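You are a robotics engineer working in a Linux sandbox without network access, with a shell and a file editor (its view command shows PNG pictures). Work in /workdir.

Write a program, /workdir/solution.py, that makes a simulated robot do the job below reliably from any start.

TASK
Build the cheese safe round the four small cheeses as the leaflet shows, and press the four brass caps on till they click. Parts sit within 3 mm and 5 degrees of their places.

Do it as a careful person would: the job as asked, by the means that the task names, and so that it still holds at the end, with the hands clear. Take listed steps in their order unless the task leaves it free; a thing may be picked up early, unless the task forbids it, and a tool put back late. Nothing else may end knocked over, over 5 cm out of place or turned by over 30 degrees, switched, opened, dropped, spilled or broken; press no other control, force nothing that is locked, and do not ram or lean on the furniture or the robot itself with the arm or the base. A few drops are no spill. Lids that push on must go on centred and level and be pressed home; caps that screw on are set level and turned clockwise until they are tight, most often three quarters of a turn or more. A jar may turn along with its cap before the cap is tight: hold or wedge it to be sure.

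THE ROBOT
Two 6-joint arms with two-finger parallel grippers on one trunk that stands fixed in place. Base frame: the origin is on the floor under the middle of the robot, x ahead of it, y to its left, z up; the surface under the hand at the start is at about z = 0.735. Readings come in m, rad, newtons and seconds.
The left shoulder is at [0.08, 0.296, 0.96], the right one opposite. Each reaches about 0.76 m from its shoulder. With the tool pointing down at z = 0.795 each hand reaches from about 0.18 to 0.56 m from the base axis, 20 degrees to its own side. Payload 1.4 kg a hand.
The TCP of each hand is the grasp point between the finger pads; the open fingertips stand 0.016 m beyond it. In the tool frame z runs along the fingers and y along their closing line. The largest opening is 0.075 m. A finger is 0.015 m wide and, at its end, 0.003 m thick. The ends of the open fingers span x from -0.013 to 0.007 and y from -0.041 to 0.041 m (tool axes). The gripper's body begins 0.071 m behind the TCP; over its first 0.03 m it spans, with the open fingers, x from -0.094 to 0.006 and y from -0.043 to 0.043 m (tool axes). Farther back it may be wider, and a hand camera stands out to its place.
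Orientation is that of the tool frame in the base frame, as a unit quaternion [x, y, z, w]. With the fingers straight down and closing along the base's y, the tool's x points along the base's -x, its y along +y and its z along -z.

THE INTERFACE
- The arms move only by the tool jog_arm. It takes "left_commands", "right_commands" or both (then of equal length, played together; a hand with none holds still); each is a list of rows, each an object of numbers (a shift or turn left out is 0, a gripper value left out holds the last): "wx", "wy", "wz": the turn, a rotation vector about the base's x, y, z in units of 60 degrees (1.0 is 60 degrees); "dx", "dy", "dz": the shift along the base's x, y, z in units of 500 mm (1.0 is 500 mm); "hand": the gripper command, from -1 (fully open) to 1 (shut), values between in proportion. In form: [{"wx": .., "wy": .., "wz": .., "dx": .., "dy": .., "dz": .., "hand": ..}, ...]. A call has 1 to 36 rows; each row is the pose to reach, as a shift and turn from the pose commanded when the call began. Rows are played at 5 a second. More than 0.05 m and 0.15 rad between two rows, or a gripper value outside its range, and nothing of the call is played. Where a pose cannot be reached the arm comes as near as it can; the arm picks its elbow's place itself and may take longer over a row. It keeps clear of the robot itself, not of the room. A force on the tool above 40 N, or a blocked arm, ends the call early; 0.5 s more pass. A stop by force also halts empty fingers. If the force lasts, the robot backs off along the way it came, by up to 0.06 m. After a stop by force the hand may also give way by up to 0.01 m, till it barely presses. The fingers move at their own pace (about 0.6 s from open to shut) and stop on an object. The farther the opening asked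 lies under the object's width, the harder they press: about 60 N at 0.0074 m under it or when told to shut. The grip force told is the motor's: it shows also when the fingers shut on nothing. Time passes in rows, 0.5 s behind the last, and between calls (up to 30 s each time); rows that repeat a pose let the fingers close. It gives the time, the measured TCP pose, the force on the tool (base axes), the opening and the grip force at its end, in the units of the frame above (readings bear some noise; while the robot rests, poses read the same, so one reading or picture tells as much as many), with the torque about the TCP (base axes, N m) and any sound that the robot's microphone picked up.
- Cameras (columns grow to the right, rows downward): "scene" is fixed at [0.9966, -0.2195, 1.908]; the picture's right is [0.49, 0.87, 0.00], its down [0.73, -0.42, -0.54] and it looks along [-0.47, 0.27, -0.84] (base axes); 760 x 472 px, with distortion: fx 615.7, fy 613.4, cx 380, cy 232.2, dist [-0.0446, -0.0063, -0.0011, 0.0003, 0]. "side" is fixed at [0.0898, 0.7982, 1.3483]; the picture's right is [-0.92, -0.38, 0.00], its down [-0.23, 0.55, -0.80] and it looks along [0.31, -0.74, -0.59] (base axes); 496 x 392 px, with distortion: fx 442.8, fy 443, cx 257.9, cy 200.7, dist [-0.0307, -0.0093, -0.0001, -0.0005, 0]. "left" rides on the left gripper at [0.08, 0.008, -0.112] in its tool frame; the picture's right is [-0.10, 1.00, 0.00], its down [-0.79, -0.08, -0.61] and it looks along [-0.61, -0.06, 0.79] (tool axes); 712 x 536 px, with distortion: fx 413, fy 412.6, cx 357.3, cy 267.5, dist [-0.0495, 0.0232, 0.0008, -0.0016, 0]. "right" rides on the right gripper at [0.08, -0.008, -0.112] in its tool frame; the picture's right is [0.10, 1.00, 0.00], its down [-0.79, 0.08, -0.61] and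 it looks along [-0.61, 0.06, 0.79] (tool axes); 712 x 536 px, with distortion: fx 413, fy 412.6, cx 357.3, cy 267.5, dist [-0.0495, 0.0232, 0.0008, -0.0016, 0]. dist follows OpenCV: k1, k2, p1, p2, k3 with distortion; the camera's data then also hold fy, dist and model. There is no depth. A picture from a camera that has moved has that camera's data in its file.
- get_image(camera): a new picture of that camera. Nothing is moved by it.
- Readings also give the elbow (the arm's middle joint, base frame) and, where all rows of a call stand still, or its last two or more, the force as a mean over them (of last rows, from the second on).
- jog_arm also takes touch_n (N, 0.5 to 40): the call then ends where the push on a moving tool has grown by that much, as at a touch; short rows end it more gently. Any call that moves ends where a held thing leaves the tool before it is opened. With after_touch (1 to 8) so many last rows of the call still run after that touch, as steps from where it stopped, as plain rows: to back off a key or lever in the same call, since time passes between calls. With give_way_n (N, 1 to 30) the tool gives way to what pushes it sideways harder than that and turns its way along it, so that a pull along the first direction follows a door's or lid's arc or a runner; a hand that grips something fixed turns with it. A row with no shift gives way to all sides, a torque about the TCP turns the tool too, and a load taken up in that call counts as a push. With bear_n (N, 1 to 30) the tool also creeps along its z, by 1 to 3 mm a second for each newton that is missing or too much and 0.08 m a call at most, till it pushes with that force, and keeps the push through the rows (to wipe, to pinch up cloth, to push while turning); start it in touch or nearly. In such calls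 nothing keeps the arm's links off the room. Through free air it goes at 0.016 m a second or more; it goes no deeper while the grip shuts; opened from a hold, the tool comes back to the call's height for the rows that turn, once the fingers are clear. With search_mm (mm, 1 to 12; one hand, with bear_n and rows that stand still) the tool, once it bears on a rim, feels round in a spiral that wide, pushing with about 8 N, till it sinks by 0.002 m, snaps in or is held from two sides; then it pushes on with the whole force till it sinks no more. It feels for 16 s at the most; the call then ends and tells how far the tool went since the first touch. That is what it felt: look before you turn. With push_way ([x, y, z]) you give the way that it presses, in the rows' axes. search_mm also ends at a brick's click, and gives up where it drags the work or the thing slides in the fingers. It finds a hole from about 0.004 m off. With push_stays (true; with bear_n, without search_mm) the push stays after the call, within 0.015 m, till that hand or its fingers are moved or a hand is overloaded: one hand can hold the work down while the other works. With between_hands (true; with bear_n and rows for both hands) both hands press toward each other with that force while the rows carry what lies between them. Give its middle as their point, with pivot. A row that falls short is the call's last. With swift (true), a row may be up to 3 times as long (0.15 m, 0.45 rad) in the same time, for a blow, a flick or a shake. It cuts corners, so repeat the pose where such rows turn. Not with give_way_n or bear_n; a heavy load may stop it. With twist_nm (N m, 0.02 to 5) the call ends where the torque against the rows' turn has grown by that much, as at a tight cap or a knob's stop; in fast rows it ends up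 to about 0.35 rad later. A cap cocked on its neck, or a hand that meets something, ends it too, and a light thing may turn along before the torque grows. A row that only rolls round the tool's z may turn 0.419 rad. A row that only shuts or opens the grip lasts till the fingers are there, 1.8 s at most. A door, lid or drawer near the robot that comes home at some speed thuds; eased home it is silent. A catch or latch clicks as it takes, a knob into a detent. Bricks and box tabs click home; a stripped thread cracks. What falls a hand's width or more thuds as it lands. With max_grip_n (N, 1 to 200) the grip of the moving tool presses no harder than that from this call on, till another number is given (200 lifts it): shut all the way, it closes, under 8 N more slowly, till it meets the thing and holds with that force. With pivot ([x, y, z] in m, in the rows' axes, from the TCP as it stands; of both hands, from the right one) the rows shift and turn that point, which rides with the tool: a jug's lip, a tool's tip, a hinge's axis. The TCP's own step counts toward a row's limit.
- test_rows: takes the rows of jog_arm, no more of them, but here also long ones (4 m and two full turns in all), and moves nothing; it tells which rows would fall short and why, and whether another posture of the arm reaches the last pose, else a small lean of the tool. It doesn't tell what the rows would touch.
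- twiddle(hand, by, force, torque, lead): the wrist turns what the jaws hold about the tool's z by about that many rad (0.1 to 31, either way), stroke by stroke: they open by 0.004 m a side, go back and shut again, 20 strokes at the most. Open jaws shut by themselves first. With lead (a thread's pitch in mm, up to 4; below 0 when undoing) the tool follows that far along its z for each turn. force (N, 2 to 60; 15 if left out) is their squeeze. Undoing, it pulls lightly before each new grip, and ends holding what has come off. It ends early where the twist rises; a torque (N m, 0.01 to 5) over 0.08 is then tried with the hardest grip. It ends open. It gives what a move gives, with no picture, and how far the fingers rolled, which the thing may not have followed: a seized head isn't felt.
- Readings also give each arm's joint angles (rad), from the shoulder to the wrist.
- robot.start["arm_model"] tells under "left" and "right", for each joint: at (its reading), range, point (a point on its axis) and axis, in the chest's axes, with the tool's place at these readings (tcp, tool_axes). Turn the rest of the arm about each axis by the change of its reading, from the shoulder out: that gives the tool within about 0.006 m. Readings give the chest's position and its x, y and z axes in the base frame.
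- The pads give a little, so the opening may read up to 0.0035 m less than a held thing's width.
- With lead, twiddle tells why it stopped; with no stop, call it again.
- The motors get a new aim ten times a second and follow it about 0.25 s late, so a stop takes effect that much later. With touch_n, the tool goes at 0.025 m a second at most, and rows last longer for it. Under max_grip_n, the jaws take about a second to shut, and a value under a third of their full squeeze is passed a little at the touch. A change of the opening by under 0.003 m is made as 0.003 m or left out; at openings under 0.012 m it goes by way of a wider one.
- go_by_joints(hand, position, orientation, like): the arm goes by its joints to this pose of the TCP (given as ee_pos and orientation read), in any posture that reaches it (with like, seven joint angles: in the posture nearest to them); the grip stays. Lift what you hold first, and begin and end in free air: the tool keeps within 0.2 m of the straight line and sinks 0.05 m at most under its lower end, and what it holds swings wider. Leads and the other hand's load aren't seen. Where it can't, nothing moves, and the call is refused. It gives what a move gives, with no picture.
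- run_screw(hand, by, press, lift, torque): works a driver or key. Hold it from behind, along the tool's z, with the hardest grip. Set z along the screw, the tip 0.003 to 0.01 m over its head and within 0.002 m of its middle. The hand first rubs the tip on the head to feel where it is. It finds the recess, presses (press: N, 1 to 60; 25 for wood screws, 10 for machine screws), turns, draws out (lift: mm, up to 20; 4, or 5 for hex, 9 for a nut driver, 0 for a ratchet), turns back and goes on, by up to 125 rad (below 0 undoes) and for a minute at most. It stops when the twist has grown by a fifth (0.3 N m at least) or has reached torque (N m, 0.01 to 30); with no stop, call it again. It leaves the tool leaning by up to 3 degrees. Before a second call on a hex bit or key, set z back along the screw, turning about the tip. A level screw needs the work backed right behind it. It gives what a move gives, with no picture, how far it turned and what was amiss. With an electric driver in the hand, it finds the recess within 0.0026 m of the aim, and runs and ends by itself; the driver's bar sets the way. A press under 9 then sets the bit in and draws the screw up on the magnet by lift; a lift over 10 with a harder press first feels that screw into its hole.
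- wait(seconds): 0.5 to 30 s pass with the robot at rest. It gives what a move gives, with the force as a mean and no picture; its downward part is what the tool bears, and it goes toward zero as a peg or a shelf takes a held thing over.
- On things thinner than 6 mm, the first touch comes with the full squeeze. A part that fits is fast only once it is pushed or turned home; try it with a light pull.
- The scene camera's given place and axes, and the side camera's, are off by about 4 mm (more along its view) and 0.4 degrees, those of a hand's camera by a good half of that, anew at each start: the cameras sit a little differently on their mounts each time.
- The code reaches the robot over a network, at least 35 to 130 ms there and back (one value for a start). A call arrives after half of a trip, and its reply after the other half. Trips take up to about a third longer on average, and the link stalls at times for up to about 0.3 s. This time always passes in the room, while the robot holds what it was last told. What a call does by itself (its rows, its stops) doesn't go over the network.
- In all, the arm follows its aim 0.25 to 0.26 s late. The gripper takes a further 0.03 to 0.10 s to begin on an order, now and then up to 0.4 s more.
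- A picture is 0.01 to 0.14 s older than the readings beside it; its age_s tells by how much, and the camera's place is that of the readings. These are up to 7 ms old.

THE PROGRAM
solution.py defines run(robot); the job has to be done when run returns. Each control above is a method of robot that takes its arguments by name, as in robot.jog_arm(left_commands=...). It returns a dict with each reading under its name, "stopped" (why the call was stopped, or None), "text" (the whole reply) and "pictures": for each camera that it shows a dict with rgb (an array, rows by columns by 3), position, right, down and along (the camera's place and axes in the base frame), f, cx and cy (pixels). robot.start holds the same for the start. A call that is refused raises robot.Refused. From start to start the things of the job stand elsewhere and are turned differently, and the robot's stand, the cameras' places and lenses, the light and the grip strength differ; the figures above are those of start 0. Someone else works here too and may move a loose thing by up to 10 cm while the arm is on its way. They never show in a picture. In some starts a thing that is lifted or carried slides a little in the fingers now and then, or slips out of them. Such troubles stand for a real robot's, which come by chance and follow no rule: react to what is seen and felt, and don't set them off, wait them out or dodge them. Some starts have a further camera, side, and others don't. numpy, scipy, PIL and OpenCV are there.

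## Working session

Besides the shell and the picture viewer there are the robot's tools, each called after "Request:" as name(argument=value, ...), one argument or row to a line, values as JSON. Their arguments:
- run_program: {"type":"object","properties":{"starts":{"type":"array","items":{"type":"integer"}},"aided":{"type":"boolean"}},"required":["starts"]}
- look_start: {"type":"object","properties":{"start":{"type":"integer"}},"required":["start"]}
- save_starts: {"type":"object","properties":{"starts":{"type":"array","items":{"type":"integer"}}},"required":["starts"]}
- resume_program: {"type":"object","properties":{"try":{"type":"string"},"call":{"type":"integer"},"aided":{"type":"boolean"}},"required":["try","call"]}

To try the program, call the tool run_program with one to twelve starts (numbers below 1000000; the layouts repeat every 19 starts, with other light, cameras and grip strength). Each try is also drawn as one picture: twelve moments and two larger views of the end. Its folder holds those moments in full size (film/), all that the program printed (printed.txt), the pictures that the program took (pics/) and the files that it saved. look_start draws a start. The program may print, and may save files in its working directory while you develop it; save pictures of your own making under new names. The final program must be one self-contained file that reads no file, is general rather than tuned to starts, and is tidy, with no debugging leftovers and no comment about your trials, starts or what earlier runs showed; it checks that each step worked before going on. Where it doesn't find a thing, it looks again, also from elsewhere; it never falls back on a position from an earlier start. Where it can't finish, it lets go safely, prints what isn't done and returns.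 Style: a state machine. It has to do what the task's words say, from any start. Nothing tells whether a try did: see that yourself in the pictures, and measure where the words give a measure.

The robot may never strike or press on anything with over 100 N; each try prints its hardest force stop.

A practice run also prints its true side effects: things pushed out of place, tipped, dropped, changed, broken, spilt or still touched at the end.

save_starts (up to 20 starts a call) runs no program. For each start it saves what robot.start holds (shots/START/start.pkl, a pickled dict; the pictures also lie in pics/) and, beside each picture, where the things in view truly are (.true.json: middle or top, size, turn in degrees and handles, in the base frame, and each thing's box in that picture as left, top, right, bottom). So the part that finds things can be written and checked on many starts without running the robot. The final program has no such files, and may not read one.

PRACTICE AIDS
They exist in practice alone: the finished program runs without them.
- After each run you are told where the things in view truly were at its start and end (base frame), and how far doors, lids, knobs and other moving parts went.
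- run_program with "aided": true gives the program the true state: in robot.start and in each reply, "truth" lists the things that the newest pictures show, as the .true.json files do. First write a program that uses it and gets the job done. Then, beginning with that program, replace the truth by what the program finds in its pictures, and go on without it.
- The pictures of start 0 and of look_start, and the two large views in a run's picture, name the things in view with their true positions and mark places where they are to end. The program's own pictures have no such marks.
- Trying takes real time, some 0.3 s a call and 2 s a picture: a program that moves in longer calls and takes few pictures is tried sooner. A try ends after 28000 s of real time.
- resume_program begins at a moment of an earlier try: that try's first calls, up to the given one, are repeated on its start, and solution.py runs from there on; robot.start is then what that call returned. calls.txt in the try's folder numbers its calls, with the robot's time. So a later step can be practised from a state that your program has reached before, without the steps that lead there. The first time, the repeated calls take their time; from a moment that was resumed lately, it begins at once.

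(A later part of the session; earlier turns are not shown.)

```bash
cd /workdir; cat src/00_head* src/10_math* src/20_solids* src/25_parts* src/26_hand*
```

```text
"""Build the little cheese safe: rack, cheeses, posts, panels, roof and caps, in the leaflet's order."""
import collections
import contextlib
import functools
import itertools

import cv2
import numpy as np
from scipy.spatial import ConvexHull
from scipy.spatial.transform import Rotation

MM = 0.001
DEG = np.pi / 180
UP = np.array([0.0, 0.0, 1.0])
SIDES = ("left", "right")
TABLE = 0.735


# ---------------------------------------------------------------- rigid motions
# A pose is a 4 x 4 matrix. A small change of one is six numbers: a shift, then a turn.

def unit(v):
    v = np.asarray(v, float)
    return v / (np.linalg.norm(v, axis=-1, keepdims=True) + 1e-12)


def rot(v):
    return cv2.Rodrigues(np.asarray(v, float))[0]


def rotvec(R):
    return Rotation.from_matrix(R).as_rotvec()


def turn_about(axis, angle):
    """The turn about the x, y or z axis; for many angles, many turns."""
    i, j = (axis + 1) % 3, (axis + 2) % 3
    R = np.zeros(np.shape(angle) + (3, 3))
    R[..., axis, axis], R[..., i, i], R[..., j, j] = 1, np.cos(angle), np.cos(angle)
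    R[..., j, i], R[..., i, j] = np.sin(angle), -np.sin(angle)
    return R


rx, ry, rz = (functools.partial(turn_about, axis) for axis in range(3))


def pose(R=None, p=(0, 0, 0)):
    R, p = np.eye(3) if R is None else R, np.asarray(p, float)
    T = np.zeros(np.broadcast_shapes(R.shape[:-2], p.shape[:-1]) + (4, 4))
    T[..., :3, :3], T[..., :3, 3], T[..., 3, 3] = R, p, 1
    return T


def shift(x, y, z):
    return pose(None, (x, y, z))


def moved(T, d):
    return pose(T[..., :3, :3], T[..., :3, 3] + d)


def inv(T):
    R = np.swapaxes(T[..., :3, :3], -1, -2)
    return pose(R, -(R @ T[..., :3, 3:])[..., 0])


def apply(T, P):
    return np.asarray(P) @ np.swapaxes(T[..., :3, :3], -1, -2) + (T[:3, 3] if T.ndim == 2 else T[..., None, :3, 3])


def step_pose(d):
    return pose(rot(d[3:]), d[:3])


def pose_step(T):
    return np.r_[T[:3, 3], rotvec(T[:3, :3])]


def between(A, B, share):
    """The pose that share of the straight way from A to B."""
    turn = rot(rotvec(B[:3, :3] @ A[:3, :3].T) * share)
    return pose(turn @ A[:3, :3], A[:3, 3] + (B[:3, 3] - A[:3, 3]) * share)


def apart(A, B):
    """Distance and angle between two poses."""
    d = pose_step(inv(A) @ B)
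    return np.linalg.norm(d[:3]), np.linalg.norm(d[3:])


def adjoint(T):
    """Carries a small change from the axes of T into the axes that T is given in."""
    R, (x, y, z) = T[:3, :3], T[:3, 3]
    A = np.zeros((6, 6))
    A[:3, :3] = A[3:, 3:] = R
    A[:3, 3:] = np.array([[0, -z, y], [z, 0, -x], [-y, x, 0]]) @ R
    return A


def spread(shifts, turns):
    """Covariance of a pose from its standard deviations in mm and degrees."""
    return np.diag(np.r_[np.ones(3) * shifts * MM, np.ones(3) * turns * DEG] ** 2)


def heading(v):
    return np.arctan2(v[..., 1], v[..., 0])


def wrap(a, period=2 * np.pi):
    return (a + period / 2) % period - period / 2


def lean(T):
    """Angle between the z axis of a pose and the vertical."""
    return np.arccos(np.clip(T[..., 2, 2], -1, 1))


# ---------------------------------------------------------------- solids and edges

class Solid:
    """A convex body, kept as its corners and the planes of its faces."""

    def __init__(self, corners):
        self.corners = np.asarray(corners, float)
        planes = np.unique(np.round(ConvexHull(self.corners).equations, 6), axis=0)
        self.normals, self.offsets = planes[:, :3], planes[:, 3]
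        self.middle = (self.corners.min(0) + self.corners.max(0)) / 2
        self.radius = np.linalg.norm(self.corners - self.middle, axis=1).max()

    def gap(self, P):
        """How far points lie outside (never more than truly); negative inside."""
        return (P @ self.normals.T + self.offsets).max(-1)

    def hides(self, eye, P, margin):
        """Which points have this body, grown by margin, between them and the eye."""
        start = self.normals @ eye + self.offsets - margin
        rate = (P - eye) @ self.normals.T
        t = -start / np.where(np.abs(rate) < 1e-12, 1e-12, rate)
        enter = np.where(rate < 0, t, 0).max(1)
        return enter < np.minimum(np.where(rate >= 0, t, 1).min(1), 1)


def box(x, y, z):
    """A block from three ranges in mm; a single number is a half width about zero."""
    ranges = [(-v, v) if np.isscalar(v) else v for v in (x, y, z)]
    return Solid(np.array(list(itertools.product(*ranges))) * MM)


def drum(*rings, at=(0, 0), sides=12):
    """A turned body from (radius, height) pairs in mm."""
    a = np.arange(sides) * 2 * np.pi / sides
    return Solid(np.array([(at[0] + r * np.cos(t), at[1] + r * np.sin(t), z) for r, z in rings for t in a]) * MM)


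# An edge sample is one row: its place, the edge's direction, the way into the face that it bounds,
# that face's normal (zero for an outline that is seen from all round) and the cue that it shows in.
AT, ALONG, INWARD, FACING, CUE = slice(0, 3), slice(3, 6), slice(6, 9), slice(9, 12), 12
WHITE, GREEN, LIGHT, BRASS, DARK, ANY = range(6)


def samples(P, along, inward, facing, cue):
    P = np.atleast_2d(P)
    parts = [np.broadcast_to(v, P.shape) for v in (P, unit(along), unit(inward), facing)]
    return np.c_[np.hstack(parts), np.full(len(P), cue)]


def line(a, b, inward, facing, cue, pitch=5.0):
    """Samples along a straight edge, given in mm."""
    a, b = np.array(a, float), np.array(b, float)
    length = np.linalg.norm(b - a)
    end = min(0.25, 2.0 / length)
    t = np.linspace(end, 1 - end, max(2, int(length / pitch)))[:, None]
    return samples((a + (b - a) * t) * MM, b - a, inward, facing, cue)


CORNERS = np.array([(1, 1), (-1, 1), (-1, -1), (1, -1)])


def oblong(half_x, half_y, z, cue, at=(0, 0), hole=False, pitch=5.0):
    """Samples round a level rectangle that faces up, or round a hole in such a face."""
    K = np.c_[CORNERS * (half_x, half_y) + at, np.full(4, z)]
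    return np.vstack([line(a, b, np.cross(UP, b - a) * (-1 if hole else 1), UP, cue, pitch)
                      for a, b in zip(K, np.roll(K, -1, 0))])


def circle(radius, z, cue, at=(0, 0), hole=False, count=16, facing=UP):
    a = (np.arange(count) + 0.5) * 2 * np.pi / count
    out = np.c_[np.cos(a), np.sin(a), 0 * a]
    return samples((out * radius + (*at, z)) * MM, np.cross(UP, out), out if hole else -out, facing, cue)



def rim(solid, eye, cue, pitch=4.0):
    """Samples along the outline that a convex body shows to an eye."""
    view = unit(solid.middle - eye)
    across = unit(np.cross(view, np.eye(3)[np.abs(view).argmin()]))
    rays = solid.corners - eye
    flat = rays @ np.c_[across, np.cross(view, across)] / np.maximum(rays @ view, 1e-3)[:, None]
    K = solid.corners[cv2.convexHull((flat * 1000).astype(np.float32), returnPoints=False).ravel()]
    sides = np.roll(K, -1, 0) - K
    ends = np.r_[0, np.cumsum(np.linalg.norm(sides, axis=1))]
    s = np.linspace(0, ends[-1], max(24, int(ends[-1] / (pitch * MM))), endpoint=False) + 0.7 * MM
    k = np.minimum(np.searchsorted(ends, s, side="right") - 1, len(K) - 1)
    P = K[k] + unit(sides[k]) * (s - ends[k])[:, None]
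    return samples(P, sides[k], solid.middle - P, (0, 0, 0), cue)


class Shape:
    """A part's look: solids that take up room and hide things, fixed edges, and bodies seen by their outline."""

    def __init__(self, solids, edges=(), rims=(), rough=0.0):
        self.solids, self.rims, self.rough = solids, rims, rough * MM
        self.edges = np.vstack([np.zeros((0, 13)), *edges])
        corners = np.vstack([s.corners for s in solids])
        self.low, self.high = corners.min(0), corners.max(0)
        self.middle, self.radius = (self.low + self.high) / 2, np.linalg.norm(self.high - self.low) / 2

    def hides(self, eye, P, margin):
        return np.any([s.hides(eye, P, margin) for s in self.solids], 0)

    def seen_from(self, eye):
        """The edges that an eye, given in the part's axes, could see if nothing else were there."""
        facing = self.edges[:, FACING]
        front = ((unit(eye - self.edges[:, AT]) * facing).sum(1) > 0.12) | ~facing.any(1)
        found = [self.edges[front]]
        for solid, cue in self.rims:
            E = rim(solid, eye, cue)
            behind = eye + (E[:, AT] - 0.5 * MM * E[:, INWARD] - eye) * 3
            twins = [s.hides(eye, behind, 0) for s, c in self.rims if c == cue and s is not solid]
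            found.append(E[~np.any(twins, 0)] if twins else E)
        E = np.vstack(found)
        return E[~self.hides(eye, E[:, AT], -0.3 * MM)]

    def gap(self, P, far):
        """How far points lie outside; beyond far, a rough answer is enough."""
        gap = np.linalg.norm(np.maximum(np.maximum(self.low - P, P - self.high), 0), axis=-1)
        near = gap < far
        if near.any():
            exact = np.min([s.gap(P[near]) for s in self.solids], 0)
            gap[near] = np.where(gap[near] > 0, np.maximum(gap[near], exact), exact)
        return gap

    def balls(self):
        """Points all over its surface, as balls of no size."""
        grids = [np.linspace(a, b, int((b - a) / 0.012) + 2) for a, b in zip(self.low, self.high)]
        P = np.array(list(itertools.product(*grids)))
        gap = self.gap(P, 1)
        P = np.vstack([P[(gap < 1e-4) & (gap > -0.006)]] + [s.corners[::1 + len(s.corners) // 24] for s in self.solids])
        return np.c_[P, np.zeros(len(P))]


def placed(T, balls):
    P = apply(T, balls[:, :3])
    return np.concatenate([P, np.broadcast_to(balls[:, 3:], P.shape[:-1] + (1,))], -1)


def clearance(balls, obstacles, far=0.04):
    """For each set of balls, the least gap to the (pose, shape) obstacles, told up to far."""
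    P, radius = balls[..., :3], balls[..., 3]
    low, high = (P - radius[..., None]).min(1), (P + radius[..., None]).max(1)
    least = np.full(len(balls), far)
    for T, shape in obstacles:
        middle, half = apply(T, shape.middle), np.abs(T[:3, :3]) @ (shape.high - shape.low) / 2 + far
        near = np.all((low < middle + half) & (high > middle - half), 1)
        if near.any():
            gap = shape.gap(apply(inv(T), P[near]), far + radius[near]) - radius[near]
            least[near] = np.minimum(least[near], gap.min(1))
    return least


def hidden(blockers, P, margin=1.5 * MM):
    """Which points, given in a camera's axes, lie behind a blocker; each comes with the camera's pose in its axes."""
    out = np.zeros(len(P), bool)
    rays, ranges = unit(P), np.linalg.norm(P, axis=1)
    for T, shape in blockers:
        middle = apply(inv(T), shape.middle)
        nearest = rays * np.clip(rays @ middle, 0, ranges)[:, None]
        near = ~out & (np.linalg.norm(nearest - middle, axis=1) < shape.radius + margin)
        if near.any():
            short = P[near] - rays[near] * 2.5 * margin
            out[near] = shape.hides(T[:3, 3], apply(T, short), margin if shape.hides(T[:3, 3], T[None, :3, 3], margin)[0] == 0 else 0)
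    return out


# ---------------------------------------------------------------- the kit
# Sizes are in mm. Each part's origin is the middle of its foot, with z up as it stands in the safe.

SOCKET, RING, RECESS, BASE_TOP, SHOULDER, POST_TOP, DECK = 70, 30, 7, 28, 15, 125, 9


def carried(E, T):
    """Edge samples moved by a pose."""
    return np.c_[apply(T, E[:, AT]), (E[:, 3:CUE].reshape(-1, 3) @ T[:3, :3].T).reshape(len(E), -1), E[:, CUE]]


def all_round(edges, turns=(0, 1, 2, 3)):
    """Edge samples repeated at quarter turns about z."""
    return [carried(np.vstack(edges), pose(rz(k * np.pi / 2))) for k in turns]


def base_shape():
    sockets = [oblong(6.35, 6.35, BASE_TOP, WHITE, at=SOCKET * c, hole=True, pitch=2.5) for c in CORNERS]
    return Shape([box(90, 90, (0, BASE_TOP - RECESS))]
                 + [box(90, (56.5 * s, 90 * s), (0, BASE_TOP)) for s in (1, -1)]
                 + [box((56.5 * s, 90 * s), 90, (0, BASE_TOP)) for s in (1, -1)],
                 [oblong(90, 90, BASE_TOP, WHITE), oblong(56.5, 56.5, BASE_TOP, LIGHT, hole=True, pitch=7)] + sockets)


def rack_shape():
    middles = np.arange(-5, 6) * 10.4
    slats = np.vstack([line((-55, y, DECK), (55, y, DECK), (0, -1, 0), UP, LIGHT if y < 55 else ANY, 9) for y in middles + 3.5])
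    slats = slats[np.abs(np.linalg.norm(np.abs(slats[:, :2]) / MM - RING, axis=1) - 23) > 5]
    ends = [line((55.6, y - 3, DECK), (55.6, y + 3, DECK), (-1, 0, 0), UP, ANY)[:1] for y in middles]
    out = circle(1 / MM, 0, BRASS, count=20)[:, AT]
    rings = [samples((out * r + (RING, RING, z)) * MM, np.cross(UP, out), out * (22.9 - r) + UP * (11.5 - z), out * side, BRASS)
             for r, z, side in ((23.8, DECK, 1), (22, 14, 1), (22, DECK, -1), (23.8, 14, -1))]
    peg = drum((7, DECK), (7, 46), (4.5, 49), sides=16)
    return Shape([box(55.5, 55.5, (0, DECK)), peg], all_round([slats] + ends, (0, 2)) + all_round(rings))


def cheese_shape(cue):
    body = drum((18.3, 0), (20.5, 8), (20.5, 18), (18.3, 26), sides=20)
    return Shape([body], [circle(18.2, 26, ANY, count=16)], [(body, cue)], rough=0.7)


def post_shape():
    out, edges = (1, 0, 0), [line((11, 11, SHOULDER), (11, 11, POST_TOP), (-1, -1, 0), (0, 0, 0), ANY, 8)]
    for s in (1, -1):
        edges += [line((11, 3.2 * s, SHOULDER), (11, 3.2 * s, POST_TOP), (0, s, 0), out, LIGHT, 8),
                  line((11, 3.2 * s, POST_TOP), (11, 11 * s, POST_TOP), (-1, 0, 0), UP, ANY),
                  line((11, 3.2 * s, POST_TOP), (6, 3.2 * s, POST_TOP), (0, s, 0), UP, ANY),
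                  line((11, 3.2 * s, SHOULDER), (11, 11 * s, SHOULDER), UP, out, ANY, 2.5)]
    pin = drum((3.9, POST_TOP), (3.9, 145.6), (1.8, 148), sides=16)
    return Shape([box(11, 11, (SHOULDER, POST_TOP)), box(6, 6, (0, SHOULDER)), pin], all_round(edges), [(pin, BRASS)])


def panel_shape():
    half, edges = 58.25, []
    for s in (1, -1):
        face = (0, s, 0)
        edges += [line((0, 6 * s, 109), (half, 6 * s, 109), (0, -s, 0), UP, LIGHT, 7),
                  line((half, 6 * s, 109), (half, 2 * s, 109), (-1, 0, 0), UP, LIGHT),
                  line((63.5, 2.5 * s, 5), (63.5, 2.5 * s, 104), (0, -s, 0), (1, 0, 0), ANY, 8),
                  line((half, 6 * s, 0), (half, 6 * s, 109), (0, -s, 0), (1, 0, 0), ANY, 8),
                  line((63.5, 2.5 * s, 5), (63.5, 2.5 * s, 104), (-1, 0, 0), face, GREEN, 10),
                  line((0, 6 * s, 0), (half, 6 * s, 0), UP, face, GREEN, 7),
                  line((0, 6 * s, 97), (46, 6 * s, 97), UP, face, GREEN, 8)]
    rails = [box(half, 6, (0, 12)), box(half, 6, (97, 109))]
    stiles = [box((46.5 * s, half * s), 6, (0, 109)) for s in (1, -1)]
    return Shape(rails + stiles + [box(63.5, 2.5, (0, 109))], all_round(edges, (0, 2)))


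def roof_shape():
    hip = Solid(np.array([(*(c * r), z) for c in CORNERS for r, z in ((55, 10), (46, 21))]) * MM)
    knob = drum((10, 31), (13, 35), (13, 44), (11.5, 47), (6, 49), sides=20)
    holes = [circle(5.1, 10, LIGHT, at=SOCKET * c, hole=True, count=12) for c in CORNERS]
    plate, eaves = box(86.2, 86.2, (0, 10)), line((86.2, -86, 10), (86.2, 86, 10), -UP, (1, 0, 0), DARK, 10)
    return Shape([plate, hip, drum((8, 21), (8, 31)), knob], all_round([eaves]) + holes, [(plate, GREEN), (knob, WHITE)])


def cap_shape():
    body = drum((9, 0), (9, 15.4), (6.2, 20), (1, 24), sides=20)
    return Shape([body], [circle(4.4, 0, LIGHT, hole=True, count=10, facing=-UP)], [(body, BRASS)])


def leaflet_shape():
    """The card leans back from its lower edge, which runs along y."""
    corners = np.array([(0, 210, 5), (0, -210, 5), (149, -210, 262), (149, 210, 262)])
    card = Solid(np.vstack([corners, corners + (3, 0, -2)]) * MM)
    foot = box((0, 190), 210, (0, 3))
    struts = Solid(np.vstack([card.corners, foot.corners]) * (1, 0.5, 1))
    edges = [line(corners[k], corners[(k + 1) % 4], corners.mean(0) - corners[k], (0, 0, 0), ANY, 14) for k in (1, 2, 3)]
    return Shape([card, foot, struts], edges + [oblong(95, 210, 3, WHITE, at=(95, 0), pitch=10)], rough=1.5)


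def slab_shape(half_x, half_y, height):
    body = box(half_x, half_y, (0, height))
    return Shape([body], [], [(body, DARK)])


SHAPES = {"base": base_shape(), "roof": roof_shape(), "panel": panel_shape(), "rack": rack_shape(), "post": post_shape(),
          "cheese": cheese_shape(WHITE), "shaded cheese": cheese_shape(ANY), "cap": cap_shape(), "leaflet": leaflet_shape(),
          "stand": slab_shape(104, 25, 21), "holder": slab_shape(96, 75, 18)}
ROWS = {"stand": ("post", [shift(k * 0.052, 0, 0.006) for k in (-1.5, -0.5, 0.5, 1.5)]),
        "holder": ("panel", [pose(rz(np.pi / 2), (k * 0.05, 0, 0.0045)) for k in (-1.5, -0.5, 0.5, 1.5)])}


def row_shape(kind):
    """A stand or holder with its four parts in it."""
    part, slab, poses = SHAPES[ROWS[kind][0]], SHAPES[kind], ROWS[kind][1]
    return Shape(slab.solids + [Solid(apply(T, s.corners)) for T in poses for s in part.solids],
                 [carried(part.edges, T) for T in poses],
                 slab.rims + [(Solid(apply(T, s.corners)), cue) for T in poses for s, cue in part.rims])


# ---------------------------------------------------------------- the hand
# A finger's sections, in mm along the tool's z: its rear edge's x, and its inner and outer face's y from the pad.

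FINGER = np.array([(15.2, -4.5, 0, 2.6), (11.3, -8, 0, 3.2), (1.5, -17, 0, 5), (-12.2, -29, 0.8, 7.4),
                   (-30, -45.4, 1.9, 14.8), (-44, -62, 2.5, 20.7), (-57, -94, 3, 25), (-71, -94, 3, 25)])
FINGER_FRONT, WIDEST = 6.5, 0.075
MOUNTS = {"left": pose(rot([-0.49668, -0.54725, 1.60188]), [0.0795, 0.0079, -0.1112]),
          "right": pose(rot([-0.53382, -0.48385, 1.41534]), [0.0795, -0.0077, -0.112])}


@functools.lru_cache(maxsize=None)
def hand_shape(opening_mm):
    """The gripper as it hides things from a camera, and the outline of its fingers."""
    solids, edges = [box((-95, 8), 50, (-110, -68)), box((-20, 9), 50, (-75, -56))], []
    for s in (1, -1):
        def at(x, y, z):
            return np.array([x, s * (opening_mm / 2 + y), z])
        for rows in (FINGER[:4], FINGER[3:6], FINGER[5:]):
            solids.append(Solid([at(x, y, z) * MM for z, rear, *faces in rows for x in (rear, FINGER_FRONT) for y in faces]))
        for (z0, rear0, inner0, outer0), (z1, rear1, inner1, outer1) in zip(FINGER[:5], FINGER[1:6]):
            edges.append(line(at(FINGER_FRONT, outer0, z0), at(FINGER_FRONT, outer1, z1), (0, -s, 0), (0, 0, 0), DARK, 2.5))
            if z1 > -40:
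                edges.append(line(at(rear0, inner0, z0), at(rear1, inner1, z1), (0, s, 0), (0, 0, 0), DARK, 3))
        edges.append(line(at(FINGER_FRONT, 0, 15), at(-4.5, 0, 15), (0, s, 0), (0, 0, 0), DARK, 2.5))
    return Shape(solids, edges)


@functools.lru_cache(maxsize=None)
def hand_balls(opening_mm):
    """The gripper and its camera as balls (x, y, z, radius), to keep them clear of things."""
    balls = []
    for z in (15.2, 10, 4, -3, -11, -20, -30, -42, -55, -68):
        rear, inner, outer = (np.interp(-z, -FINGER[:, 0], FINGER[:, k]) for k in (1, 2, 3))
        r = min((outer - inner) / 2, 7)
        for x in np.linspace(rear + r, FINGER_FRONT - r, int((FINGER_FRONT - rear) / (4 + r)) + 2):
            balls += [(x, s * (opening_mm / 2 + y), min(z, 15.2 - r), r) for s in (1, -1) for y in {inner + r, outer - r}]
    balls += [(x, y, -80, 13) for x in np.linspace(-82, -4, 5) for y in np.linspace(-36, 36, 5)]
    balls += [(-44, 0, z, 36) for z in (-110, -135, -160)]
    balls += [(x, 0, -123, 10) for x in (0, 20, 40, 60)] + [(87, y, -122, 18) for y in (-9, 9)]
    return np.array(balls) * MM


LIMBS = [(1, Shape([box(45, 45, (-40, 310))])), (2, Shape([box(42, 42, (-45, 290))])), (3, Shape([box(38, 38, (-30, 110))])),
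         (5, Shape([box(32, 32, (-20, 70))]))]
```

```bash
cd /workdir; cat src/30_camera* src/40_fit* src/45_seek*
```

```text
# ---------------------------------------------------------------- pictures

class Picture:
    """One picture with its lens, and the cue maps in which the parts' edges are sought."""

    def __init__(self, camera, data):
        self.camera = camera
        self.rgb = np.asarray(data["rgb"], np.float32)
        self.focal = np.array([data["f"], data.get("fy", data["f"])])
        self.centre = np.array([data["cx"], data["cy"]]) - 0.5
        self.dist = np.asarray(data.get("dist", np.zeros(5)), float)
        self.size = np.array(self.rgb.shape[1::-1])
        u, _, v = np.linalg.svd(np.array([data["right"], data["down"], data["along"]]).T)
        self.given = pose(u @ v, data["position"])
        self.maps = {}

    def project(self, P):
        xy = P[..., :2] / np.maximum(P[..., 2:], 1e-3)
        x, y = xy[..., 0], xy[..., 1]
        k1, k2, p1, p2 = self.dist[:4]
        r = np.minimum(x * x + y * y, 1.6)
        gain = 1 + r * (k1 + k2 * r)
        bent = np.stack([x * gain + 2 * p1 * x * y + p2 * (r + 2 * x * x),
                         y * gain + 2 * p2 * x * y + p1 * (r + 2 * y * y)], -1)
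        return bent * self.focal + self.centre

    def rays(self, uv):
        K = np.array([[self.focal[0], 0, self.centre[0]], [0, self.focal[1], self.centre[1]], [0, 0, 1]])
        xy = cv2.undistortPoints(np.asarray(uv, float).reshape(-1, 1, 2), K, self.dist).reshape(-1, 2)
        return np.c_[xy, np.ones(len(xy))]

    def shows(self, P, border=4):
        uv = self.project(P)
        return (P[..., 2] > 0.02) & np.all((uv > border) & (uv < self.size - 1 - border), -1)

    def cues(self, blur):
        """Maps in which a part stands out by about one from what is round it."""
        if blur not in self.maps:
            if blur == 0:
                r, g, b = cv2.split(np.log(cv2.GaussianBlur(self.rgb, (0, 0), 0.7) + 12))
                light = (r + g + b) / 3
                self.maps[0] = np.stack([b / 0.45, (g - r) / 0.3, light / 0.25,
                                         (0.3 * r + 0.7 * g - b) / 0.35, -light / 0.5, light / 0.2])
            else:
                self.maps[blur] = np.stack([cv2.GaussianBlur(m, (0, 0), blur) for m in self.cues(0)])
        return self.maps[blur]

    def tints(self):
        """Maps, from 0 to 1, of how well each pixel has the kit's colours."""
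        def above(x, width):
            return np.clip(0.5 + x / width, 0, 1)

        def blurred(image, width):
            return cv2.GaussianBlur(image, (0, 0), width)

        r, g, b = cv2.split(np.log(blurred(self.rgb, 0.7) + 12))
        red, yellow, light = r - g, g - b, (r + g + b) / 3
        grain = blurred(np.abs(light - blurred(light, 2)), 2.5)
        return np.stack([above(0.17 - red, 0.1) * above(red + 0.1, 0.08) * above(0.33 - yellow, 0.14) * above(light - 4.85, 0.5),
                         above(-0.1 - red, 0.1) * above(yellow + 0.03, 0.1),
                         above(yellow - 0.72, 0.3) * above(0.58 - red, 0.2),
                         above(4.4 - light, 0.5) * above(red - 0.15, 0.2),
                         above(grain - 0.06, 0.08) * blurred(above(yellow - 0.25, 0.2) * above(0.35 - red, 0.1), 2)])


def pick(image, uv):
    uv = uv.astype(np.float32)
    return cv2.remap(image, uv[..., 0], uv[..., 1], cv2.INTER_LINEAR, borderMode=cv2.BORDER_REPLICATE)


def contrast(maps, cue, inside, outside):
    """How well the cue maps step down from the inside points to the outside ones; edges run along axis 1."""
    step = np.zeros(inside.shape[:2], np.float32)
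    for c in np.unique(cue):
        own = cue == c
        d = pick(maps[c], inside[:, own]) - pick(maps[c], outside[:, own])
        step[:, own] = np.abs(d) * 0.7 if c == ANY else d
    return np.clip(step, -0.4, 1)


# ---------------------------------------------------------------- fitting a shape to a picture

class Outline:
    """Edge samples of a shape at a pose T in the camera's axes, as they fall in the picture."""

    def __init__(self, picture, edges, T):
        self.edges, self.cue = edges, edges[:, CUE].astype(int)
        P = apply(T, edges[:, AT])
        self.uv = picture.project(P)
        along = unit(picture.project(P + 1e-4 * edges[:, ALONG] @ T[:3, :3].T) - self.uv)
        normal = np.c_[-along[:, 1], along[:, 0]]
        inward = picture.project(P + 1e-4 * edges[:, INWARD] @ T[:3, :3].T) - self.uv
        self.normal = normal * np.where((normal * inward).sum(1) < 0, -1, 1)[:, None]
        n = self.normal * picture.focal / P[:, 2:]
        pull = np.c_[n, -(n * P[:, :2]).sum(1) / P[:, 2]] @ T[:3, :3]
        self.slope = np.c_[pull, np.cross(edges[:, AT], pull)]      # pixels along the normal per change of pose

    def weigh(self, root):
        """For a doubt of root times its transpose: how each sample moves with it, and how much each should count.
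        The few samples that alone fix some direction count for more."""
        slope = self.slope @ root
        say = (slope @ np.linalg.inv(slope.T @ slope + np.eye(6) * len(slope) * 0.05) * slope).sum(1) + 1e-9
        return slope, 0.4 / len(say) + 0.6 * say / say.sum()


def search_pose(picture, edges, T, root, rng):
    """Coarse to fine random search for the pose, among those that the doubt allows, whose edges show best."""
    edges = edges[::max(1, len(edges) // 130)]
    outline = Outline(picture, edges, T)
    slope, weight = outline.weigh(root)
    gram = slope.T @ (slope * weight[:, None])
    reach = np.sqrt(np.trace(gram))
    if reach < 1.2:
        return T
    levels = [w for w in (12, 8, 5, 3, 2, 1.5) if w <= max(1.5, 0.6 * reach)]
    z = np.vstack([np.zeros((1, 6)), rng.normal(size=(int(np.clip(120 * reach, 300, 1800)), 6)) * 1.25])
    for width in levels + [1.5]:
        d = z @ root.T
        R = T[:3, :3] @ Rotation.from_rotvec(d[:, 3:]).as_matrix()
        P = edges[:, AT] @ R.transpose(0, 2, 1) + apply(T, d[:, :3])[:, None]
        uv = picture.project(P.astype(np.float32))
        step = contrast(picture.cues(width / 2 if width > 2 else 0), outline.cue,
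                        uv + outline.normal * width, uv - outline.normal * width)
        step[np.any((uv < 1) | (uv > picture.size - 2), -1)] = 0.15
        order = np.argsort(0.006 * (z ** 2).sum(1) - step @ weight)
        best = z[order[:24]]
        jitter = np.linalg.cholesky(np.linalg.inv(gram * (3.0 / width) ** 2 + np.eye(6) * 3))
        z = np.vstack([best, np.repeat(best, 18, 0) + rng.normal(size=(24 * 18, 6)) @ jitter.T])
    return T @ step_pose(root @ best[0])


def find_edges(picture, outline, reach):
    """For each sample: the distance to the likeliest edge along its normal, and how clear that edge is."""
    s = np.arange(-np.ceil(reach) - 2, np.ceil(reach) + 2.1, 0.5)
    path = outline.uv + s[:, None, None] * outline.normal
    beside = np.c_[-outline.normal[:, 1], outline.normal[:, 0]]
    colour = sum(pick(picture.rgb, path + beside * k) for k in (-1.0, 0.0, 1.0)) / 3
    change = np.linalg.norm(colour[3:] + colour[2:-1] - colour[1:-2] - colour[:-3], axis=2) / 2
    middle, s = (path[1:-2] + path[2:-1]) / 2, (s[1:-2] + s[2:-1]) / 2
    clear = contrast(picture.cues(0), outline.cue, middle + 1.5 * outline.normal, middle - 1.5 * outline.normal)
    clear = np.where(outline.cue == ANY, np.maximum(clear, np.minimum(change / 25, 0.7)), clear)
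    peak = np.zeros(change.shape, bool)
    peak[1:-1] = (change[1:-1] >= change[2:]) & (change[1:-1] > change[:-2]) & (change[1:-1] > 3)
    merit = peak * np.maximum(clear, 0) * np.sqrt(np.minimum(change, 30)) * np.exp(-(s[:, None] / reach) ** 2)
    k, i = np.clip(merit.argmax(0), 1, len(s) - 2), np.arange(len(outline.uv))
    a, b, c = change[k - 1, i], change[k, i], change[k + 1, i]
    offset = s[k] + 0.5 * np.clip(0.5 * (a - c) / np.minimum(a - 2 * b + c, -1e-6), -1, 1)
    return offset, np.where(merit[k, i] > 0, np.clip((clear[k, i] - 0.1) / 0.5, 0, 1), 0)


class Fit:
    """What a picture tells of a pose: information and evidence about its change from the expected one."""

    def __init__(self, picture, visible, expected, cov, rng, rough=0.0):
        self.T, self.share, self.count, self.surprise = expected, 0.0, 0, 0.0
        edges = visible(expected)
        if len(edges) < 8:
            return
        root = np.linalg.cholesky(cov + np.eye(6) * 1e-14)
        T = search_pose(picture, edges, expected, root, rng)
        prior, glare = np.linalg.inv(cov + np.eye(6) * 1e-14), 0.0
        blur = np.hypot(1, rough * picture.focal[0] / np.linalg.norm(T[:3, 3]))
        for turn, reach in enumerate(np.array([2, 1, 0.5, 0]) + 1.5 * blur):
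            if turn < 2:
                edges = visible(T)
                if len(edges) < 8:
                    return
            outline = Outline(picture, edges, T)
            offset, clear = find_edges(picture, outline, reach)
            now = pose_step(inv(expected) @ T)
            wanted = offset + outline.slope @ now
            for _ in range(4):
                weight = clear / (1 + ((wanted - outline.slope @ now - glare) / (0.4 * reach)) ** 2) ** 2
                weight /= (0.35 * blur) ** 2 * (3 + weight.sum() / 25)       # neighbouring samples share their errors
                common = weight / (weight.sum() + (0.3 * blur) ** -2)        # all edges may show a little too far out or in
                pull = (outline.slope - common @ outline.slope) * weight[:, None]
                self.information, self.evidence = pull.T @ outline.slope, pull.T @ wanted
                now = np.linalg.solve(prior + self.information, self.evidence)
                glare = common @ (wanted - outline.slope @ now)
            T = expected @ step_pose(now)
        self.T, self.edges = T, edges
        self.miss, self.glare = wanted - outline.slope @ now - glare, glare
        self.found = (clear > 0.3) & (np.abs(self.miss) < blur)
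        self.count, self.share = len(edges), self.found @ outline.weigh(root)[1]
        self.surprise, self.misfit = now @ prior @ now, np.where(self.found, np.abs(self.miss) / blur, 1).mean()



# ---------------------------------------------------------------- seeking a thing anywhere on the table

PALE, MINT, GOLD, WALNUT, STRIPED = range(5)
TABLE_TOP = np.array([(0.205, -0.56), (0.88, 0.56)])


def spots(xs, ys, zs):
    return np.array(list(itertools.product(*map(np.atleast_1d, (xs, ys, zs)))), float)


def fence(half_x, half_y, z):
    """Spots round a rectangle."""
    share = np.array([-0.7, 0, 0.7])
    return np.vstack([spots((-half_x, half_x), share * half_y, z), spots(share * half_x, (-half_y, half_y), z)])


def hoop(radius, z):
    return circle(radius, z, ANY, count=8)[:, AT] / MM


class Clue:
    """One way for a thing to lie on the table, and the colours that it shows then.
    Marks are (spots in mm, tint, weight): with a negative weight the tint should end before those spots."""

    def __init__(self, shape, step, yaws, marks, rest=np.eye(4), loose=(0.7, 0.2), least=0.3):
        self.shape, self.step, self.rest, self.least, self.loose = shape, step * MM, rest, least, loose
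        self.yaws = np.array(yaws) * DEG
        self.marks = [(P * MM, tint, weight) for P, tint, weight in marks]

    def doubt(self, T, sideways, yaw):
        """The covariance of a pose that lies this way, give or take mm and degrees on the table."""
        A = adjoint(inv(T) @ pose(None, apply(T, self.shape.middle)))
        return A @ spread(np.array([sideways, sideways, self.loose[0]]), np.array([self.loose[1], self.loose[1], yaw])) @ A.T

    def seeds(self, picture, eye, unexplained, area):
        """The likeliest poses, each with its score."""
        xs, ys = (np.arange(a, b, self.step) for a, b in area.T)
        grid = spots(xs, ys, TABLE)
        seen = apply(inv(eye), grid).astype(np.float32)
        shown = picture.shows(seen, -30)
        if not shown.any():
            return []
        grid, seen = grid[shown], seen[shown]
        scores = np.zeros((len(self.yaws), len(grid)))
        for P, tint, weight in self.marks:
            image = np.where(unexplained, picture.tints[tint], np.float32(0.3))
            image[[0, -1]] = image[:, [0, -1]] = 0.3
            for score, yaw in zip(scores, self.yaws):
                uv = picture.project((P @ rz(yaw).T @ eye[:3, :3]).astype(np.float32)[:, None] + seen)
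                score += weight * np.hstack([pick(image, part) for part in np.array_split(uv, 1 + len(grid) // 30000, 1)]).mean(0)
        best, found = scores.max(0), []
        while len(found) < 8 and best.max() > self.least:
            k = best.argmax()
            found.append((best[k], pose(rz(self.yaws[scores[:, k].argmax()]), grid[k]) @ self.rest))
            best[np.linalg.norm(grid - grid[k], axis=1) < 3.5 * self.step] = 0
        return found


def all_clues():
    card = np.vstack([spots(149 * t, (-180, -60, 60, 180), 5 + 257 * t) for t in (0.1, 0.5, 0.9)])
    beside_card = np.vstack([spots(149 * t, (-240, 240), 5 + 257 * t) for t in (0.1, 0.5, 0.9)])
    pins, rails, square = (-78, -26, 26, 78), (-75, -25, 25, 75), range(0, 90, 10)
    return {
        "leaflet": [Clue(SHAPES["leaflet"], 14, range(-36, 37, 6), [
            (card, PALE, 0.6), (spots((15, 170), (-190, 0, 190), 3), PALE, 0.4), (beside_card, PALE, -0.3),
            (fence(118, 235, 0) + (95, 0, 0), PALE, -0.5)], least=0.25)],
        "base": [Clue(SHAPES["base"], 9, square, [(fence(76, 76, 28), PALE, 0.6), (spots((-40, 0, 40), (-40, 0, 40), 21), PALE, 0.4),
                                                  (fence(112, 112, 14), PALE, -0.8)])],
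        "roof": [Clue(SHAPES["roof"], 9, square, [(fence(74, 74, 10), MINT, 0.6), (fence(38, 38, 21), MINT, 0.4),
                                                  (fence(102, 102, 5), MINT, -0.8)])],
        "holder": [Clue(row_shape("holder"), 6, range(-30, 31, 6), [
            (spots(rails, (-52, -20, 20, 52), 109), MINT, 0.6), (spots(rails, (-53, 53), (50, 85)), MINT, 0.4),
            (spots(rails, (-75, 75), 112), MINT, -0.35), (spots((-97, 97), (-40, 0, 40), 112), MINT, -0.35)], least=0.2)],
        "stand": [Clue(row_shape("stand"), 6, range(48, 133, 7), [
            (spots(pins, 0, (136, 142, 148)), GOLD, 0.5), (spots(pins, 0, (50, 80, 110)), GOLD, 0.2), (fence(99, 21, 14), WALNUT, 0.5),
            (spots((-104, -52, 0, 52, 104), 0, 146), GOLD, -0.3), (fence(122, 44, 4), WALNUT, -0.4)], least=0.15)],
        "rack": [Clue(SHAPES["rack"], 7, square, [(spots((-42, -20, 20, 42), (-42, -20, 20, 42), 9), STRIPED, 1),
                                                  (fence(72, 72, 5), STRIPED, -1)], least=0.2)],
        "cheese": [Clue(SHAPES["cheese"], 5, [0], [(hoop(11, 24), PALE, 1), (hoop(36, 17), PALE, -0.8)], shift(0, 0, 0.005), (4, 10), 0.45)],
        "cap": [Clue(SHAPES["cap"], 3, [0], [(hoop(5.5, 9), GOLD, 1), (hoop(22, 9), GOLD, -1)], rest, (1, 2), 0.45)
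                for rest in (pose(ry(np.pi / 2), (-0.011, 0, 0.009)), np.eye(4))]}


CLUES = all_clues()
```

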